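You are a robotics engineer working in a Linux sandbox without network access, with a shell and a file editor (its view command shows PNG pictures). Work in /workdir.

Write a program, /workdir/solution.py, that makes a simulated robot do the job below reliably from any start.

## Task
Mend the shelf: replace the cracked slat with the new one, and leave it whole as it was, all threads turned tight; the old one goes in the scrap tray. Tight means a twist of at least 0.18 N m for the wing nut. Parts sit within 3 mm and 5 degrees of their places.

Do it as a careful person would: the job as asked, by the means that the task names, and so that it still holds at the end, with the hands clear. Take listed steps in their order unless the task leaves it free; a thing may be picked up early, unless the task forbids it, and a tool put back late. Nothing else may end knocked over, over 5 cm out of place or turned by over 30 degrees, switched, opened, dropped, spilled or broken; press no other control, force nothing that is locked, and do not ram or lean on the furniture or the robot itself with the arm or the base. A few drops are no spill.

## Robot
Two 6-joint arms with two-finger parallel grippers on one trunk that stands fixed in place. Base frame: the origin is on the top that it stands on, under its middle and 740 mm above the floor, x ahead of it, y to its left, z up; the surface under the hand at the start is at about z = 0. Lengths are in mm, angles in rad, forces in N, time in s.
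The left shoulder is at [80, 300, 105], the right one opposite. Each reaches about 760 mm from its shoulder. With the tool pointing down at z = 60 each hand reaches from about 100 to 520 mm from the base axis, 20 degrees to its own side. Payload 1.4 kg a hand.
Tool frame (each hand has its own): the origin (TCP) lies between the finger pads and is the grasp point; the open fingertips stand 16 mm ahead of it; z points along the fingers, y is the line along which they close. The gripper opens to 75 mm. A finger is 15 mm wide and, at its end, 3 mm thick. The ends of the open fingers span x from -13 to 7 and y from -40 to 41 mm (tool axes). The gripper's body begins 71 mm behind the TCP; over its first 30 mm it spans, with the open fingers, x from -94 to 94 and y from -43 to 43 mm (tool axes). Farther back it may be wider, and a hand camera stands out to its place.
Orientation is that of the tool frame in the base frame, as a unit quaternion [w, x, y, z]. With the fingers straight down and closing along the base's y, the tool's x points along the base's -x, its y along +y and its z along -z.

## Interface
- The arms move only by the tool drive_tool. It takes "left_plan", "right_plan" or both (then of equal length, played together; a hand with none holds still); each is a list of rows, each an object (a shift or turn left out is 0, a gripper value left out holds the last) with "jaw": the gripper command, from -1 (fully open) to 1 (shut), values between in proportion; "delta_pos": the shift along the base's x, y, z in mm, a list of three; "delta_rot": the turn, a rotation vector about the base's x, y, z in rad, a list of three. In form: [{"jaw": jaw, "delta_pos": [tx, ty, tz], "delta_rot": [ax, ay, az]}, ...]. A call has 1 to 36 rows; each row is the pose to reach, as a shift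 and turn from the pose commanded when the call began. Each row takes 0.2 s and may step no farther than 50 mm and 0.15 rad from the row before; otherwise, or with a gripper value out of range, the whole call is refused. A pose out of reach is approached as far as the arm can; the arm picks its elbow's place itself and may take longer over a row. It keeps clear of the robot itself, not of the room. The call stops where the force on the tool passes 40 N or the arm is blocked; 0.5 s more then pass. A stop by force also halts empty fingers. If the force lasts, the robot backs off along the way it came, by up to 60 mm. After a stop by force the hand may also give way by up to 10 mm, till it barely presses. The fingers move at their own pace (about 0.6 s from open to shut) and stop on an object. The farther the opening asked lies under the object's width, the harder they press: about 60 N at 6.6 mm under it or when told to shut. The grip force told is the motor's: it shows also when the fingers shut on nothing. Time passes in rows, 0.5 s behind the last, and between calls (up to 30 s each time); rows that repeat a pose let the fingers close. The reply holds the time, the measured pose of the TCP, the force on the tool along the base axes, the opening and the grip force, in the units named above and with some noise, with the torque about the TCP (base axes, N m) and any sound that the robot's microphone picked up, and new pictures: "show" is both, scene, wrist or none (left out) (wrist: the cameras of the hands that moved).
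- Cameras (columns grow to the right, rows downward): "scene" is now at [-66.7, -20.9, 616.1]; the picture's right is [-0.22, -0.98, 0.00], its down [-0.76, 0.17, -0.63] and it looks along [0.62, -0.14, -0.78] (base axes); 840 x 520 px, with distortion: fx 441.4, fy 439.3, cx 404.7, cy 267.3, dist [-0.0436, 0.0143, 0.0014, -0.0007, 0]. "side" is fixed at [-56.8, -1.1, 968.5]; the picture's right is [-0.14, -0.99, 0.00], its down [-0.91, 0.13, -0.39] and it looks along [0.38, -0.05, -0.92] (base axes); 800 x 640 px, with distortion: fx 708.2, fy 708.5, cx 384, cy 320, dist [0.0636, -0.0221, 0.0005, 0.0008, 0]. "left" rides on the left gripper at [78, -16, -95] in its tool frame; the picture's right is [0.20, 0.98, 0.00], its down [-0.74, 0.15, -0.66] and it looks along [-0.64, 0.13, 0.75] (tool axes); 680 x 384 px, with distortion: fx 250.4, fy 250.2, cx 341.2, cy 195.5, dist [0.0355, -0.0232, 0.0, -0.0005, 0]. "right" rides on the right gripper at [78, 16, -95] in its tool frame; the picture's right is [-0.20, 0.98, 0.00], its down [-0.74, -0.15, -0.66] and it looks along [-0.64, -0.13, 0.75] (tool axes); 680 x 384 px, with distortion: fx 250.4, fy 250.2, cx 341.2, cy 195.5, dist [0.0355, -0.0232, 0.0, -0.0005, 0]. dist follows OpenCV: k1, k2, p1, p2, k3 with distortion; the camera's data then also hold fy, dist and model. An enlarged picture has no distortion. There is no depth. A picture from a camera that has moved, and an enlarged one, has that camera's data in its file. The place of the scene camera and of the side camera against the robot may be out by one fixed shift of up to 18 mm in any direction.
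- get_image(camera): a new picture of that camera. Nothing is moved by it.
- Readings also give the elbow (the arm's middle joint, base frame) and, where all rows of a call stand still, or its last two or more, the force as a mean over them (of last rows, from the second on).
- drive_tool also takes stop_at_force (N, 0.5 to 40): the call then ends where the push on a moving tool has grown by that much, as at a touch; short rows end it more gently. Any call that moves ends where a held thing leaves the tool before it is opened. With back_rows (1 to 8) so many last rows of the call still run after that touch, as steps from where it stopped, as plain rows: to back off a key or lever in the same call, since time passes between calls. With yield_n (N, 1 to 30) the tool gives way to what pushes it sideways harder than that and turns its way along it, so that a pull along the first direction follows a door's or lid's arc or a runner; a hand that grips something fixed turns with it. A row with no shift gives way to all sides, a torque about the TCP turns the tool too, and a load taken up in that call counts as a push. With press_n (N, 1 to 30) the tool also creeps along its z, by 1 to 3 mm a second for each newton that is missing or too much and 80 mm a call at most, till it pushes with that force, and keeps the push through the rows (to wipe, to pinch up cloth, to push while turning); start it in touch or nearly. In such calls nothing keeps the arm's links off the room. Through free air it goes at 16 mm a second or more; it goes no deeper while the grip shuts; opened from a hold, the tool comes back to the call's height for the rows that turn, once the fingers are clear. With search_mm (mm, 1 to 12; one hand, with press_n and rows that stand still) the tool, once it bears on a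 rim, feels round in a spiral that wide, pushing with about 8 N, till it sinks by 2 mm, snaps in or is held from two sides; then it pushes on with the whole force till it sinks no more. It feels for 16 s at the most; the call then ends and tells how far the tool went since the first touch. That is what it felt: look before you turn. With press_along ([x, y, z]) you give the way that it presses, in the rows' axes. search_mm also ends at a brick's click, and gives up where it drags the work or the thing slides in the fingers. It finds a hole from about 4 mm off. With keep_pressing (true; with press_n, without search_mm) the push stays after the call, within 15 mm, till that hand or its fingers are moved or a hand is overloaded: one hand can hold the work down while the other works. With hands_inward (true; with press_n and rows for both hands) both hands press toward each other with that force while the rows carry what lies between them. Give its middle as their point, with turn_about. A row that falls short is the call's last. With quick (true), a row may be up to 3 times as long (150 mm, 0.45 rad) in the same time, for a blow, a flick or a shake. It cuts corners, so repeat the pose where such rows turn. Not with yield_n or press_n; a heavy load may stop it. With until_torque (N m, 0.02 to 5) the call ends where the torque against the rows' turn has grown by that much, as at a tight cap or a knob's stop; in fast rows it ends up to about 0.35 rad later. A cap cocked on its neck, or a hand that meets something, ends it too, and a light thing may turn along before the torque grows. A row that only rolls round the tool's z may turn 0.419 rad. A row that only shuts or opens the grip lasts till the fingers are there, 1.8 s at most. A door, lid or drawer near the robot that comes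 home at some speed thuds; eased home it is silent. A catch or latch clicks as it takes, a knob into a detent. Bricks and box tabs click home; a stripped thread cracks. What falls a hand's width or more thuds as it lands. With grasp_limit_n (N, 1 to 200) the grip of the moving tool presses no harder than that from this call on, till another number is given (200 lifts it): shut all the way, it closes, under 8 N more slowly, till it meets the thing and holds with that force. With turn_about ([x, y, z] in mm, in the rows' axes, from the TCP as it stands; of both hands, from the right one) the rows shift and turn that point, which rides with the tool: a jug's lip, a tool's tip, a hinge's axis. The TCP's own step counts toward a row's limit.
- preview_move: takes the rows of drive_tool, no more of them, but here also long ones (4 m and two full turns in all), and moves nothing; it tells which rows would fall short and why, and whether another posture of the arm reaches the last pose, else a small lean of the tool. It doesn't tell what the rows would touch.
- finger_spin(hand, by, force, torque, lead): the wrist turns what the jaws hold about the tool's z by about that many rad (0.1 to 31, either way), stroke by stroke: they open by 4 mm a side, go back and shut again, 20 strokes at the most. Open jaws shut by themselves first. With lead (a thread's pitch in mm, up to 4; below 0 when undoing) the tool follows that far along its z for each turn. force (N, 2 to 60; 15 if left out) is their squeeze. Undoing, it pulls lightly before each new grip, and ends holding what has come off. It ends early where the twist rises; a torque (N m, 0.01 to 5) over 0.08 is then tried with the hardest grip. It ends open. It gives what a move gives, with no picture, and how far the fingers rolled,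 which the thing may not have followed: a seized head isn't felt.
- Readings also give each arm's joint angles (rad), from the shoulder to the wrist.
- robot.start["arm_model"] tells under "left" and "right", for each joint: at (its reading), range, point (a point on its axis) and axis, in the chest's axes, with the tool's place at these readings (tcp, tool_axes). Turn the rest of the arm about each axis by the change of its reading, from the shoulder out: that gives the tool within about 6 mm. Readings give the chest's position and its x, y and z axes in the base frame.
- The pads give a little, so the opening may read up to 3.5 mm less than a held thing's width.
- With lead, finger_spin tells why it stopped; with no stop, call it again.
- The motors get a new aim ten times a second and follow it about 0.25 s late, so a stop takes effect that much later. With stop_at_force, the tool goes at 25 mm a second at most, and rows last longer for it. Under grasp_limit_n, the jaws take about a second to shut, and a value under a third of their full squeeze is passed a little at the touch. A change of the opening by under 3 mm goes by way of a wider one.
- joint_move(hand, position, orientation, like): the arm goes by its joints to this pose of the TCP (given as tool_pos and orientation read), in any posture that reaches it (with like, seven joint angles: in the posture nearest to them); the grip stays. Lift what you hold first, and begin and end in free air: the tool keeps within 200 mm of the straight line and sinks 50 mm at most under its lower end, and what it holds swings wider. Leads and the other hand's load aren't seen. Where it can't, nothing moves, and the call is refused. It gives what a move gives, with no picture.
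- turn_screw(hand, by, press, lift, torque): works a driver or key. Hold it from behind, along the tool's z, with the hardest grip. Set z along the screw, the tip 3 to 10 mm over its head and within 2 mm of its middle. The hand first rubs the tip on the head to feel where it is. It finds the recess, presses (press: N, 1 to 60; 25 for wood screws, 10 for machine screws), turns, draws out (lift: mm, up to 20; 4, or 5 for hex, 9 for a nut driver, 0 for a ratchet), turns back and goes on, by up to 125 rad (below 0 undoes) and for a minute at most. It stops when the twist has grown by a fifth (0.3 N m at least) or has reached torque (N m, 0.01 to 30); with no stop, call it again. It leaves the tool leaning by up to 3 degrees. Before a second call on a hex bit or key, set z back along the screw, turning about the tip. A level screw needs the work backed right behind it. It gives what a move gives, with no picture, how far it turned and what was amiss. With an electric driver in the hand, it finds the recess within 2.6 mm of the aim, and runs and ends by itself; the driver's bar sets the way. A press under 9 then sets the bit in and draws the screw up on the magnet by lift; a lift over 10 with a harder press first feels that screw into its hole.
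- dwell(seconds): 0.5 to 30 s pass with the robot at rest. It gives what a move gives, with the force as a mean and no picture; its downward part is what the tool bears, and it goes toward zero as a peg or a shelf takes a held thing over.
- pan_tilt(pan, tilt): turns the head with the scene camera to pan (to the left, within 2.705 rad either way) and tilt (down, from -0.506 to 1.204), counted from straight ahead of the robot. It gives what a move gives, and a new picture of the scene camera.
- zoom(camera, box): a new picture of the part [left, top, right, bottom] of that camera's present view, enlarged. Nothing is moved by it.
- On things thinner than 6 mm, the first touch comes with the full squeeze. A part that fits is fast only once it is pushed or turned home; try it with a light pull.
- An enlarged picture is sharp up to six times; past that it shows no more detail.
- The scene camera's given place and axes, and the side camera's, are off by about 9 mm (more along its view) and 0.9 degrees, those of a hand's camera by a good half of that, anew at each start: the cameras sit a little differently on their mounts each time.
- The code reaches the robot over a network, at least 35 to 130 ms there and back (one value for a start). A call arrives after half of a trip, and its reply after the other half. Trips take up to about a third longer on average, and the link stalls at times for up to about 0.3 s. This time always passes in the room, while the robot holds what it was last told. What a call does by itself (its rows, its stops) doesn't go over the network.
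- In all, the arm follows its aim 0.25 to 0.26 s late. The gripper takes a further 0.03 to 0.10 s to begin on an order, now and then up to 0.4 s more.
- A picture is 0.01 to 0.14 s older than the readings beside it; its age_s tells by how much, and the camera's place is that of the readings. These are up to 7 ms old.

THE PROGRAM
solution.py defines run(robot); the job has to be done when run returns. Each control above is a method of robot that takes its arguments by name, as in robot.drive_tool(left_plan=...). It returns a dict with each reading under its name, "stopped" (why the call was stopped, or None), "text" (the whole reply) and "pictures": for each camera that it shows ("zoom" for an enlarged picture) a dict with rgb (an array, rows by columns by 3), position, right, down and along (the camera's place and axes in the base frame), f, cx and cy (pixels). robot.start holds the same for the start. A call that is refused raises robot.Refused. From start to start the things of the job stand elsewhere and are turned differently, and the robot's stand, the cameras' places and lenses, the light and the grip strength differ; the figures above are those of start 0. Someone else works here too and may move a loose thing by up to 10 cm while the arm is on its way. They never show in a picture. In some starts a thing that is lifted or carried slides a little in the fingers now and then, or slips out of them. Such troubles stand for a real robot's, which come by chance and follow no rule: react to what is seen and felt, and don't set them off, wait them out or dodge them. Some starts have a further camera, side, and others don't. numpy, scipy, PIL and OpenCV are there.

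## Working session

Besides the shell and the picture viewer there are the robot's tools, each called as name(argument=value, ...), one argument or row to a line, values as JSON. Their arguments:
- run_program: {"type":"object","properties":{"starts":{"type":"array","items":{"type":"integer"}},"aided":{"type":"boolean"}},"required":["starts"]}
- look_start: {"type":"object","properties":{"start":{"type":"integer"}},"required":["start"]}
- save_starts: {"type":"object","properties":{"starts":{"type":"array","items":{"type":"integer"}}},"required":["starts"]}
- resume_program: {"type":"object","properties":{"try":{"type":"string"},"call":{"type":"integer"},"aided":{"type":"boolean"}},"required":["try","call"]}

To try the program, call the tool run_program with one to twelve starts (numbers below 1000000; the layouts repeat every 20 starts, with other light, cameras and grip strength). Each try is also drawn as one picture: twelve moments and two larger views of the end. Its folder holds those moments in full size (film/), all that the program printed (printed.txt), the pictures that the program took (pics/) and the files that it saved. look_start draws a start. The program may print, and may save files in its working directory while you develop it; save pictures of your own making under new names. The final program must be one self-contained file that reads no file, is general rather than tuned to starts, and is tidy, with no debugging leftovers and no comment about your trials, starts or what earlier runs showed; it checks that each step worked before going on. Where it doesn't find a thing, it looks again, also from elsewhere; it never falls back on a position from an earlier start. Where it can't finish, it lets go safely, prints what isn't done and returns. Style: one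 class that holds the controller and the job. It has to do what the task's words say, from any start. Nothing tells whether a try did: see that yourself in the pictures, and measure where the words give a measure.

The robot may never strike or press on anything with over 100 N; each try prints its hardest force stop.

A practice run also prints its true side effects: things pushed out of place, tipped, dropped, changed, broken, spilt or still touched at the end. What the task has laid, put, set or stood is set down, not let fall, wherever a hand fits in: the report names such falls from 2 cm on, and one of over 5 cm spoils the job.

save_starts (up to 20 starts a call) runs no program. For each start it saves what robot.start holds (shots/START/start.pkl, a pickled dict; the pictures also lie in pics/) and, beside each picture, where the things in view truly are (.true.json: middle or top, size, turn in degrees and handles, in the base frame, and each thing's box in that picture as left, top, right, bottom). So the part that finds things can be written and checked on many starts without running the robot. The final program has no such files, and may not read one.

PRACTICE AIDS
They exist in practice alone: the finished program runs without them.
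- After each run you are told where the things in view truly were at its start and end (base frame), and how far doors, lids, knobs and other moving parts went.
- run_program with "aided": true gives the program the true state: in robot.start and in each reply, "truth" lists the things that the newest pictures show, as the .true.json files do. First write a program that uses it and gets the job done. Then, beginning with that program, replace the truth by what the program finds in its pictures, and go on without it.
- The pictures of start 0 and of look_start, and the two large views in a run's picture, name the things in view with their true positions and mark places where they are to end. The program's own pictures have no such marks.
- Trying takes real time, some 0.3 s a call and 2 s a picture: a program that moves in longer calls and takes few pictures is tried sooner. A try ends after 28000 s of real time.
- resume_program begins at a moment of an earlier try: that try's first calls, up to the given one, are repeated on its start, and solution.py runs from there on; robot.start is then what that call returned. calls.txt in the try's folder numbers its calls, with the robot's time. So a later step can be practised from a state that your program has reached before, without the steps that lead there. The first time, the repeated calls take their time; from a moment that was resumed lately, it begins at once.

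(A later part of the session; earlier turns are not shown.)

```bash
cd /workdir; sed -n 1230,1560p solution.py
```

```text
        arm.grip = arm.first_grip = squared(part, inv(self.tool(arm)) @ part.pose)

    def let_go(self, arm):
        """Opens the fingers a little and rises clear."""
        arm.held = None
        self.send(arm, [arm.aim] * 3, gap=arm.gap or self.opening(arm) + SLACK)
        self.settle(arm, [self.eased(arm, raised(self.aimed(arm), 25))], pace=8)

    def lifts(self, arm, height):
        """Pulls gently, and tells whether the held part rose from the shelf.  If not, the pull is taken back."""
        start, errors, doubt = self.tool(arm), arm.errors, arm.doubt
        self.ease(arm, [raised(start, height)])
        if self.tool(arm)[2, 3] > start[2, 3] + 0.37 * height:
            self.look(arm)
        if self.tool(arm)[2, 3] > start[2, 3] + 0.37 * height:
            return True
        arm.errors, arm.doubt = errors, doubt
        self.ease(arm, [start])
        return False

    def confirm(self, arm, part, play):
        """Notes how a part lies that is about to be gripped.  A loose one may have been moved, so it has to show."""
        prior = spread((play, play, 0.1 + 0.1 * play), (0.2, 0.2, play))
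        if not self.locate(arm, part, prior, loose=not part.seated) and not part.seated:
            raise Setback(f"the {part.name} is not where it was")

    def pick(self, part, plan):
        """Looks at a part from above and from between the fingers, grips it and lifts it a little."""
        arm = plan.arm
        part.failed_holds.append(plan.hold)
        self.engage(arm)
        self.travel(arm, raised(part.pose @ plan.hand, 45), gap=plan.gap)
        self.confirm(arm, part, 1.0 if part.seated else 2.0)
        if self.room(arm, part.pose @ plan.hand) < 0 or self.snags(part, part.pose @ plan.hand, arm.gap) > 2.5 * SNAGS:
            raise Setback(f"the {part.name} needs another grip")
        self.reach(arm, raised(part.pose @ plan.hand, 18), 2.5)
        self.ease(arm, [part.pose @ plan.hand])
        self.confirm(arm, part, 1.0)
        if norm(step_between(self.tool(arm), part.pose @ plan.hand)[:3]) > 1.6:
            self.reach(arm, part.pose @ plan.hand)
        self.grasp(arm, part, plan.hold.width)
        if not self.lifts(arm, 14):
            arm.held = None
            raise Setback(f"the {part.name} sticks")
        part.failed_holds.clear()

    def see_grip(self, arm):
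        """Finds how the held part now lies in the hand."""
        arm.grip, axes = squared(arm.held, arm.grip), self.tool(arm)[:3, :3]
        self.locate(arm, arm.held, spread((1.0, 0.2, 0.6), (0.4, 1.2, 0.4), axes), spread((5, 0.5, 3), (0.5, 6, 1), axes))
        arm.grip = inv(self.tool(arm)) @ arm.held.pose

    def carrying_pose(self, arm):
        return self.aloft(arm.held, arm.held.pose) @ inv(arm.grip)

    def hoist(self, arm):
        self.send(arm, self.path(arm, [self.eased(arm, self.carrying_pose(arm))], 6))
        self.see_grip(arm)

    def carry(self, arm, goal):
        """Carries the held part to above a goal, high enough however it hangs in the fingers."""
        self.travel(arm, self.aloft(arm.held, goal) @ inv(arm.grip), self.carrying_pose(arm)[2, 3])
        self.see_grip(arm)

    @staticmethod
    def check_grip(arm):
        if norm(step_between(arm.first_grip, arm.grip)[3:]) > 0.12:
            raise Setback(f"the {arm.held.name} has turned in the fingers")

    def jiggle(self, arm, where, size):
        """Rubs the held part round a pose, so that it slips over a rim that it rests on."""
        turn = 0 if arm.held.small else 0.008
        phases = np.linspace(0, 4 * np.pi, 25)[1:]
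        steps = [size * np.sin(a / 4) ** 0.5 * np.array([np.cos(a), np.sin(a), 0, 0, 0, turn * np.sin(2.5 * a)]) for a in phases]
        aims = self.path(arm, [nudged(where, step) @ inv(arm.grip) for step in steps])
        self.send(arm, aims + self.shiver(arm, aims[-1])[3:])

    def drift(self, arm, goal):
        """The level shift and turn that would bring the held part over the goal.  A tipped slat belongs towards its low end."""
        self.see_grip(arm)
        step, slope = step_between(arm.held.pose, goal) * (1, 1, 0, 0, 0, 1), arm.held.pose[0, 2]
        if arm.held.shape is SLAT and abs(slope) > 0.025:
            step[0] = 5 * np.sign(slope)
        return step

    def insert(self, arm, goal):
        """Lowers the held part into a snug place, steering and jiggling it where it catches."""
        part, bias, sizes = arm.held, np.zeros(6), [9, 7, 5, 8, 6, 4, 6, 4, 3]
        height, most = part.pose[2, 3] - goal[2, 3], np.array([12 if part.shape is SLAT else 5, 5, 0, 0, 0, 0.03])
        while True:
            wanted = -5 if height < 4 else height - 9
            self.ease(arm, [nudged(raised(goal, wanted), bias) @ inv(arm.grip)])
            height = part.pose[2, 3] - goal[2, 3]
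            if height < (3 if wanted == -5 else 1.5):
                return
            if height < max(wanted + 5, 3):
                bias = np.zeros(6)
            elif sizes:
                bias = np.clip(bias + 0.8 * self.drift(arm, goal), -most, most)
                self.jiggle(arm, nudged(raised(goal, height - 6), bias), sizes.pop())
                height = part.pose[2, 3] - goal[2, 3]
            else:
                raise Setback(f"the {part.name} does not go in")

    def touch_down(self, arm, goal):
        """Lowers the held part until it rests on something, and takes most of the push off."""
        part = arm.held
        height = part.pose[2, 3] - goal[2, 3]
        for wanted in np.arange(height - 9, -32, -7):
            self.ease(arm, [raised(goal, wanted) @ inv(arm.grip)])
            height = part.pose[2, 3] - goal[2, 3]
            if height > wanted + (4.5 if height < 8 else 10):
                break
        if height > 8:
            raise Setback(f"the {part.name} does not go down")
        self.send(arm, [raised(arm.aim, max(0, self.reading(arm)[2, 3] - arm.aim[2, 3] - 2))])

    @staticmethod
    def goal_of(place):
        return levelled(place.on.pose) @ place.offset

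    def goal_in_grip(self, arm, place):
        """The pose in which the held part, as it now lies in the hand, can be laid in a place."""
        if place.snug:
            self.check_grip(arm)
        for least in (LEAST_ROOM, 0.02):
            cost, goal = self.handiest(arm, arm.held, self.goal_of(place), inv(arm.grip), least)
            if cost < np.inf:
                return goal
        raise Setback(f"the {arm.held.name} cannot reach its place in this grip")

    def place(self, arm, place):
        """Lays the held part in a place and lets it go."""
        part = arm.held
        self.hoist(arm)
        self.carry(arm, self.goal_in_grip(arm, place))
        if place.on is self.tray:
            if not self.spot(arm, self.tray, self.tray.pose):
                raise Setback("the scrap tray is not where it was")
            self.carry(arm, self.goal_in_grip(arm, place))
        goal = self.goal_in_grip(arm, place)
        above = raised(goal, max(place.rim - goal[2, 3], 0) + 4)
        self.reach(arm, raised(above, 6) @ inv(arm.grip), np.inf, pace=15)
        if place.snug:
            self.see_grip(arm)
            self.check_grip(arm)
            self.reach(arm, above @ inv(arm.grip), 1.2, pace=12)
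            self.insert(arm, goal)
        else:
            self.touch_down(arm, goal)
        self.let_go(arm)
        if not self.locate(arm, part, spread((1.5, 1.5, 0.6), (0.4, 0.4, 1.5))):
            raise Setback(f"the {part.name} does not lie as it was laid")

    def empty_hand(self):
        """Lays down what the working hand still holds, on a free spot near by, and rises clear."""
        arm, part, tried = self.working, self.working.held, []
        for spot in self.free_spots(part, part.pose[:3, 3]) if part else ():
            if arm.held is None or len(tried) == 3:
                break
            if all(norm(spot[:3, 3] - other) > 80 for other in tried) and self.handiest(arm, part, spot, inv(arm.grip))[0] < np.inf:
                tried.append(spot[:3, 3])
                try:
                    if underside(part, part.pose) < STUD_Z and not self.lifts(arm, 12):
                        break
                    return self.place(arm, berth(self.table, spot))
                except Setback as setback:
                    print(f"While freeing the hand: {setback}.")
        if arm.held is not None:
            self.ease(arm, [raised(self.tool(arm), -max(0, self.clearance(apply(part.pose, part.points), part).min()))])
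        return self.let_go(arm)

    def move(self, part, place):
        """Takes a part one stage towards a place and tells whether that went well.  If not, it finds the part again."""
        plan, stage = (None, place) if self.working.held else self.plan_stage(part, place)
        try:
            if plan:
                self.pick(part, plan)
            self.place(self.working, stage)
            laid = True
        except Setback as setback:
            print(f"Looking again: {setback}.")
            laid = part.seated = False
            self.empty_hand()
            self.search(part)
        if stage.on is self.tray:
            self.search(self.tray)
        return laid

    def lies_in(self, part, place, play=8.0):
        """Whether a part lies in a place, level and at the right height within the play."""
        miss = inv(self.goal_of(place)) @ part.pose
        turn = 0 if part.small else abs(wrap(yaw_of(miss), np.pi))
        level = abs(miss[2, 3]) < play and tilt_of(miss) < min(0.09, (play + 1) / max(part.size))
        return level and norm(miss[:2, 3]) < place.slack and turn * max(part.size) < place.slack + 1

    def bring(self, part, place):
        """Moves a part until it lies in a place.  That has to be both felt and seen or, after three tries, either."""
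        for attempt in range(ATTEMPTS):
            signs = self.move(part, place), not place.snug or self.lies_in(part, place, 3.2)
            if self.lies_in(part, place) and (all(signs) or (attempt > 2 and any(signs))):
                return
        raise Setback(f"the {part.name} does not get to its place")

    def is_parked(self, part):
        """Whether a part stands on the open table, ready to be taken back to its place."""
        standing = part is not self.working.held and part.pose[2, 3] < 7 and tilt_of(part.pose) < (0.25 if part.small else 0.06)
        return standing and self.spacing(part, part.pose) > 10 and self.plan_return(part, part.pose) is not None

    def set_aside(self, part):
        """Parks a part on the table, unless it is parked already; each try goes to another spot."""
        spots = islice(self.parking(part), ATTEMPTS)
        while not self.is_parked(part):
            spot = next(spots, None)
            if spot is None:
                raise Setback(f"the {part.name} cannot be laid aside")
            self.move(part, berth(self.table, spot))
        self.bookings = [booking for booking in self.bookings if booking.part is not part]

    # ------------------------------------------------------------ turning the wing nuts

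    def plan_turning(self, nut):
        """The arm, lean and range of the hand's yaw for work on a nut on its stud."""
        yaws, plans = np.radians(np.arange(-115, 116, 5)), []
        for arm, lean in product(self.arms, LEANS):
            points = [apply(nut.home, (0, 0, z)) for z in (6, 28)]
            usable = [yaw for yaw in yaws if all(self.room(arm, hand_at(point, yaw, lean)) > LEAST_ROOM for point in points)]
            if len(usable) > 12:
                span = usable[-1] - usable[0]
                cost = lean + 3 * max(0, 1.9 - span) - 0.1 * span
                plans.append(SimpleNamespace(cost=cost, arm=arm, lean=lean, middle=usable[0] + span / 2, span=span))
        if not plans:
            raise Setback("a wing nut is out of reach")
        return min(plans, key=lambda plan: plan.cost)

    def see_nut(self, arm, nut):
        """Tells whether a nut sits squarely on its stud; notes how high, and how its wings stand."""
        seat = np.r_[nut.home[:2, 3], np.clip(nut.pose[2, 3], COLLAR_Z, THREAD_Z)]
        view, others = self.look(arm, seat + (0, 0, 8), 2.2), self.bystanders([nut])
        near = product((0, -2.5, 2.5), np.radians([0, 20, -20, 40, -40, 60, -60, 80, -80]), (0.4, 1.2))
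        for rise, turn, play in chain(near, product([0], np.radians([0, 30, -30, 60, -60, 90]), [2.5])):
            guess = pose(seat + (0, 0, rise), rot_z(yaw_of(nut.pose) + turn))
            fit = fit_shape(view, NUT, guess, others, spread((play, play, max(0.8, play - 0.5)), (0.3, 0.3, 8)), play > 2)
            if fit.share > nut.sure:
                nut.pose = fit.pose
                return True
        return False

    def on_stud(self, nut, plan):
        """Looks from above whether a nut is on its stud; if it is not, finds where it is."""
        for yaw in plan.middle + plan.span * np.array([0, 0.3]):
            if norm(nut.pose[:2, 3] - nut.home[:2, 3]) > 15:
                break
            self.engage(plan.arm)
            self.travel(plan.arm, hand_at(apply(nut.home, (0, 0, 40)), yaw, plan.lean), gap=WING_GAP)
            if self.see_nut(plan.arm, nut):
                return True
            self.search(nut)
        return False

    @staticmethod
    def screwing(nut, tool, angle, pitch=PITCH):
        """Tool poses that turn about the nut's axis and follow its thread."""
        axis, angles = pose(nut.pose[:3, 3]), np.linspace(0, angle, int(abs(angle) / 0.13) + 2)[1:]
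        return [axis @ pose((0, 0, pitch * a / (2 * np.pi)), rot_z(a)) @ inv(axis) @ tool for a in angles]

    def grip_on_stud(self, nut, plan, way):
        """Grips a nut, by its hub or its wings, for the longest stroke that way.  Returns that stroke."""
        arm, first, wings = plan.arm, plan.middle - way * plan.span / 2, None
        for _ in range(4):
            if wings is None or abs(wrap(yaw_of(nut.pose) - wings)) > 0.1:
                wings = yaw_of(nut.pose)
                lost, hold = min(((max((way * (wings + hold.yaw - first) + 0.1) % (2 * np.pi) - 0.1, 0), hold)
                                  for hold in HUB_HOLDS + WING_HOLDS), key=lambda option: option[0])
            elif norm(apply(self.tool(arm), (0, 0, PAD)) - nut.pose[:3, 3] - hold.point) < 3:
                break
            start = hand_at(nut.pose[:3, 3] + hold.point, first + way * lost, plan.lean)
            self.settle(arm, self.screwing(nut, self.aimed(arm), self.turn_between(arm, self.aimed(arm), start), 0) + [start])
            arm.aim = self.reading(arm)
            if not self.see_nut(arm, nut):
                raise Setback("the wing nut does not show on its stud")
        self.grasp(arm, nut, hold.width)
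        return way * (plan.span - lost)

    def twist(self, arm, angle, **options):
        return self.send(arm, self.path(arm, self.screwing(arm.held, self.tool(arm), angle)), **options)

    def release_nut(self, arm):
        arm.held = None
        self.send(arm, [arm.aim] * 3, gap=WING_GAP)

    def work_nut(self, nut, plan, way, turn):
        """Grips a nut and turns it, stroke after stroke.  Tells whether a turn ended the work, or the nut left its stud."""
        for _ in range(ATTEMPTS):
            if not self.on_stud(nut, plan):
                return False
            try:
                for _ in range(45):
                    if turn(self.grip_on_stud(nut, plan, way)):
                        return True
                    self.release_nut(plan.arm)
                break
            except Setback as setback:
                print(f"Looking again: {setback}.")
                self.release_nut(plan.arm)
        raise Setback("a wing nut does not turn as it should")

    def unscrew(self, nut, plan):
        """Turns a nut until it comes off, as a rule in the hand."""
        strokes = []

        def turn(stroke):
            self.twist(plan.arm, stroke)
            strokes.append(stroke)
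            height = max(nut.pose[2, 3], COLLAR_Z + PITCH * sum(strokes) / (2 * np.pi))
            return height > THREAD_Z - 0.3 and self.lifts(plan.arm, 9)

        self.work_nut(nut, plan, 1, turn)

    def start_nut(self, nut, plan):
        """Sets a nut on its stud and turns it under a light push until the thread holds it."""
        arm, grip = plan.arm, self.plan_return(nut, nut.pose)
        self.pick(nut, grip)
        self.hoist(arm)
        goal = pose((*nut.home[:2, 3], THREAD_Z), rot_z(plan.middle + plan.span / 2 - grip.hold.yaw))
        for size in (4, 5, 6, 7):
            self.check_grip(arm)
            self.carry(arm, goal)
            self.check_grip(arm)
            self.reach(arm, raised(goal, 4.5) @ inv(arm.grip), 1.2)
            self.ease(arm, [raised(goal, -5) @ inv(arm.grip)])
```

```bash
cd /workdir; sed -n 1560,1760p solution.py
```

```text
            self.ease(arm, [raised(goal, -5) @ inv(arm.grip)])
            self.jiggle(arm, nudged(raised(goal, -5), 0.8 * self.drift(arm, goal)), size)
            self.ease(arm, self.screwing(nut, raised(self.tool(arm), -5), -plan.span))
            if not self.lifts(arm, 9):
                return self.release_nut(arm)
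        raise Setback("the wing nut does not take the thread")

    def tighten(self, nut, plan):
        """Runs a nut down, then turns it by small steps until the twist is well over what is asked."""
        arm, running, stops = plan.arm, [0.1], []

        def turn(stroke):
            if stops and stops[-1] < COLLAR_Z + 2.5:
                return self.draw_tight(arm, stroke, np.median(running) + 2 * TIGHT)
            if "torque" in (self.twist(arm, stroke, until_torque=0.25) or ""):
                stops.append(nut.pose[2, 3])
            else:
                running.append(self.torque(arm))
            return len(stops) > 4

        if not self.work_nut(nut, plan, -1, turn):
            raise Setback("the wing nut came off its stud")
        self.release_nut(arm)
        if not self.on_stud(nut, plan) or nut.pose[2, 3] > COLLAR_Z + 1.8 or len(stops) > 4:
            raise Setback("the wing nut binds before it is down")

    def draw_tight(self, arm, stroke, torque):
        """Tells whether the held nut withstood that torque within the stroke."""
        for _ in range(int(abs(stroke) / 0.05)):
            self.send(arm, self.path(arm, self.screwing(arm.held, self.aimed(arm), -0.05)) * 3)
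            if self.torque(arm) > torque:
                self.send(arm, self.path(arm, [self.tool(arm)]))
                return True
        return False

    # ------------------------------------------------------------ the job

    def find_shelf(self):
        """Finds the shelf in an overview, and from then on reckons in its frame."""
        marks = self.landmarks()
        for view in chain([view_of(self.robot.start["pictures"]["scene"])], self.overviews()):
            score, guess = find_flat(view, marks, (135, 185, 36), ((380, 0), (300, 500)), np.radians(np.arange(-30, 31, 5)), [])
            moved = [body(mark.shape, guess @ mark.pose) for mark in marks]
            fit = best_fit(view, moved, [], guess[:3, 3], spread(12, 2), True)
            if score > 0.5 and fit.share > 0.35:
                break
        else:
            raise Setback("the shelf is not to be found")
        shelf = nudged(guess, fit.step)
        self.head, self.base = inv(shelf), inv(pose(shelf[:3, 3] * (1, 1, 0), rot_z(yaw_of(shelf))))
        self.fixtures = [sized_body(LEAFLET, pose((BACK_X + 105, 0, 0))), sized_body(POST, self.base)]
        for arm in self.arms:
            self.fixtures.append(sized_body(MOUNT, self.base @ pose(arm.foot * (1, 1, 0))))
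            arm.aim = arm.last_look = self.reading(arm)
            foot, side = apply(self.base, arm.foot), np.sign(arm.foot[1])
            bearing = side * np.arcsin(np.clip((390 - side * foot[1]) / 280, 0, 0.9))
            arm.rest = hand_at(foot * (1, 1, 0) + rot_z(bearing) @ (280, 0, 125), bearing, 0.15)

    def find_cracked_slat(self):
        """Finds the slat with a crack in the views of one hand or, failing that, of both."""
        shares = np.zeros(len(self.slats))
        for arm in sorted(self.arms, key=lambda a: norm(apply(self.base, a.foot))):
            self.engage(arm)
            for view in arm.views:
                shares += [crack_share(view, slat, self.scenery([slat]) + view.hand) for slat in self.slats]
            second, first = np.sort(shares)[-2:]
            if first > 0.01 + 2 * second:
                self.old_slat = self.slats[shares.argmax()]
                self.old_slat.shape, self.old_slat.name = OLD_SLAT, "cracked slat"
                return
        raise Setback("no slat shows a crack")

    def find_loose(self, name, home):
        part = new_part(name, home)
        self.search(part)
        self.parts.append(part)
        return part

    def survey(self):
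        """Finds all things, plans the work on the nuts, and books room on the table for the long parts."""
        self.find_shelf()
        self.withdraw()
        self.find_cracked_slat()
        self.tray = self.find_loose("scrap tray", (0, 0, 0))
        self.new_slat = self.find_loose("slat", self.old_slat.home[:3, 3])
        self.slats = [self.new_slat if slat is self.old_slat else slat for slat in self.slats]
        for nut in self.nuts:
            nut.plan = self.plan_turning(nut)
        self.scrap = berth(self.tray, pose((0, 0, TRAY_Z)), rim=self.tray.size[2] + 6, slack=45)
        self.bookings = [sized_body(SLAT, self.goal_of(self.plan_stage(self.old_slat, self.scrap)[1]), part=self.old_slat)]
        for batten in self.battens[::-1]:
            self.bookings += [sized_body(BATTEN, spot, part=batten) for spot in islice(self.parking(batten), 1)]

    def take_apart(self):
        """Takes off the nuts, collars and battens, as far as they are on, and parks them on the table."""
        for part in self.nuts + self.collars + self.battens:
            if not part.trapped:
                if part.shape is NUT:
                    self.unscrew(part, part.plan)
                self.set_aside(part)

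    def scrap_old_slat(self):
        """Lays the cracked slat in the tray.  If it falls in and cannot be taken up again, it stays there."""
        try:
            if not self.lies_in(self.old_slat, self.scrap):
                self.bring(self.old_slat, self.scrap)
        except Setback:
            if not self.lies_in(self.old_slat, self.scrap):
                raise

    def fish_out(self):
        """Takes out one slat after another until what has fallen between them can be picked up."""
        for part in self.nuts + self.collars:
            places = [part.pose]
            while part.trapped:
                try:
                    self.search(part, places if any(slat.seated for slat in self.slats) else None)
                    self.set_aside(part)
                    part.trapped = False
                except Setback:
                    seated = [slat for slat in self.slats if slat.seated]
                    if not seated:
                        raise
                    slat = min(seated, key=lambda s: norm(s.pose[:3, 3] - part.pose[:3, 3]))
                    self.set_aside(slat)
                    places = [part.pose, slat.home]

    def seat(self, part):
        if not part.seated:
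            self.bring(part, self.seat_of(part))
            part.pose, part.seated = part.home, True

    def put_in_slats(self):
        for slat in self.slats:
            self.seat(slat)

    def put_back_battens_and_collars(self):
        for part in self.battens[::-1] + self.collars[::-1]:
            self.seat(part)

    def fasten(self, nut):
        """Screws a nut on tight; whenever that goes wrong, it is taken off and laid aside for a new start."""
        for _ in range(ATTEMPTS):
            self.set_aside(nut)
            try:
                self.start_nut(nut, nut.plan)
                return self.tighten(nut, nut.plan)
            except Setback as setback:
                print(f"Starting again: {setback}.")
                self.empty_hand()
                self.search(nut)
                self.unscrew(nut, nut.plan)
        raise Setback("a wing nut does not go on")

    def fasten_nuts(self):
        for nut in self.nuts[::-1]:
            self.fasten(nut)

    def mend(self):
        """Does the steps in turn.  If a part falls between the slats, the shelf is opened again to get it out."""
        steps = [("finding the things", self.survey),
                 ("taking off the wing nuts, collars and battens", self.take_apart),
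                 ("laying the cracked slat in the scrap tray", self.scrap_old_slat),
                 ("picking up what fell into the frame", self.fish_out),
                 ("putting in the new slat", self.put_in_slats),
                 ("putting back the battens and collars", self.put_back_battens_and_collars),
                 ("tightening the wing nuts", self.fasten_nuts),
                 ("taking the hands clear", self.withdraw)]
        done, reopenings = 0, 3
        while done < len(steps):
            try:
                steps[done][1]()
                done += 1
            except (Setback, self.robot.Refused, ValueError) as reason:
                for part in self.nuts + self.collars:
                    part.trapped = (np.abs(part.pose[:2, 3]) < (80, 140)).all()
                if not (reopenings and any(part.trapped for part in self.parts)):
                    print(f"Stopped: {reason}.  Not done: {'; '.join(name for name, _ in steps[done:])}.")
                    return self.stand_down()
                print(f"Opening the shelf: {reason}.")
                done, reopenings = 1, reopenings - 1
        return print("The shelf is mended.")

    def stand_down(self):
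        try:
            self.empty_hand()
            self.withdraw()
        except (Setback, self.robot.Refused) as reason:
            print(f"The hands are not clear: {reason}.")


def run(robot):
    ShelfMender(robot).mend()
```

```bash
cd /workdir; dev/L 018_start128 339 360 2>/dev/null | cut -c1-170 | head -50; python3 -m pyflakes solution.py 2>&1 | head; grep -n "open(\|pickle\|truth\|start 0\|trial" solution.py | head
```

```text
339 898s    < ease None [ 0.1 -2.4 12.8 -0.9 -0.2 -0.1][-239.8 -2.7 8.5 y-0.1 t1.0] true [-239.   -1.    0.] y0 t0 gap 27.4 F [-0.5  2.3 10.4] Tz -0.04
339 898s   !! SETBACK in place the batten does not go down (gap 27.4)
339 898s   > empty_hand
340 902s     < ease None [-0.9  1.  -2.2  0.3  0.3  0.1][-240.8 -1.6 18.2 y0.0 t0.6] true [-241.    0.    8.] y0 t0 gap 27.4 F [-1.   1.1 -2.6] Tz -0.06
341 902s    < lifts True [-240.2 -1.4 18.3 y0.1 t0.6] true [-241.    0.    8.] y0 t0 gap 27.4 F [-1.   1.1 -2.6] Tz -0.06
341 902s    > place left
343 905s       fit v106 batten True 0.95/134 0.60/74 0.57/81 [-240.1 0.4 73.2 y0.1 t0.8] true [-240.   -1.   69.] y0 t1
343 905s     < hoist None [-240.1 0.4 73.2 y0.1 t0.8] true [-240.   -1.   69.] y0 t1 gap 27.4 F [ 0.5  0.  -1.4] Tz -0.03
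345 909s       fit v107 batten True 0.95/134 [-239.4 -0.3 81.1 y0.1 t0.1] true [-240.   -1.   79.] y0 t0
345 909s     < carry None [-239.4 -0.3 81.1 y0.1 t0.1] true [-240.   -1.   79.] y0 t0 gap 27.4 F [ 1.6 -3.6  1. ] Tz -0.02
346 913s     < reach None [ 0.1  0.7  0.3 -0.   0.  -0.1]
347 916s     < ease None [-0.8 -1.9  1.8 -0.4 -0.2  0.2][-240.7 -2.1 3.1 y0.2 t0.5] true [-241.   -3.    0.] y0 t1 gap 27.4 F [ 0.9 -0.4  1.6] Tz -0.01
348 918s     < ease None [-1.3 -0.4  7.  -0.2 -0.3  0.1][-241.1 -0.4 1.3 y0.1 t0.3] true [-241.   -2.    0.] y0 t0 gap 27.4 F [ 0.8 -1.1  4.9] Tz 0.00
352 924s      fit v108 batten True 0.99/163 [-240.8 -0.9 1.5 y0.0 t0.3] true [-241.   -2.    0.] y0 t0
352 924s   > search batten
354 932s     on_table 0.97 [-245.1 -0.4 0.0 y0.0 t0.0]
354 932s     choose v109 batten True 0.99/174 0.99/174 guess [-245.1 -0.4 0.0 y0.0 t0.0] [-241.1 -1.5 0.5 y0.4 t0.1] true [-241.   -2.    0.] y0 t0
354 932s == checkpoint 9
354 932s  > set_aside batten
354 932s   > pick batten
356 943s     fit v110 batten True 0.79/91 0.81/91 [93.4 -0.5 32.1 y0.1 t0.1] true [93.  0. 32.] y0 t0
357 946s    < reach None [-0.4 -0.9  1.1  0.1 -0.1 -0.1]
358 950s    < ease None [ 0.6 -0.9  2.4 -0.  -0.1 -0.1] gap 43.2 F [2.5 0.2 0.1] Tz 0.00
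359 950s     fit v111 batten True 0.61/65 0.45/45 [93.1 -0.6 32.1 y0.2 t0.1] true [93.  0. 32.] y0 t0
360 953s    < reach None [ 0.2  0.2 -0.4 -0.2  0.2  0.1]
python3.13: No module named pyflakes
```

```bash
cd /workdir; python3 - <<'E'
import ast,re,collections
src=open('solution.py').read()
t=ast.parse(src)
names=set()
for n in ast.walk(t):
    if isinstance(n,(ast.FunctionDef,ast.ClassDef)): names.add(n.name)
    elif isinstance(n,ast.alias): names.add((n.asname or n.name).split('.')[0])
    elif isinstance(n,ast.Name) and isinstance(n.ctx,ast.Store): names.add(n.id)
    elif isinstance(n,ast.Attribute) and isinstance(n.ctx,ast.Store): names.add(n.attr)
words=collections.Counter(re.findall(r'[A-Za-z_]\w*',src))
print([n for n in names if words[n]<2])
# unused locals / args
for f in ast.walk(t):
    if isinstance(f,ast.FunctionDef):
        loads={n.id for n in ast.walk(f) if isinstance(n,ast.Name) and isinstance(n.ctx,ast.Load)}
        st={n.id for n in ast.walk(f) if isinstance(n,ast.Name) and isinstance(n.ctx,ast.Store)}|{a.arg for a in f.args.args}
        u=[s for s in st-loads if s not in('_','self')]
        if u: print(f.name,u)
print([n.name for n in t.body if isinstance(n,ast.ClassDef)], max(len(l) for l in src.splitlines()))
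E
cp solution.py dev/final_v019.py
```

```text
['__init__']
['Setback', 'ShelfMender'] 142
```

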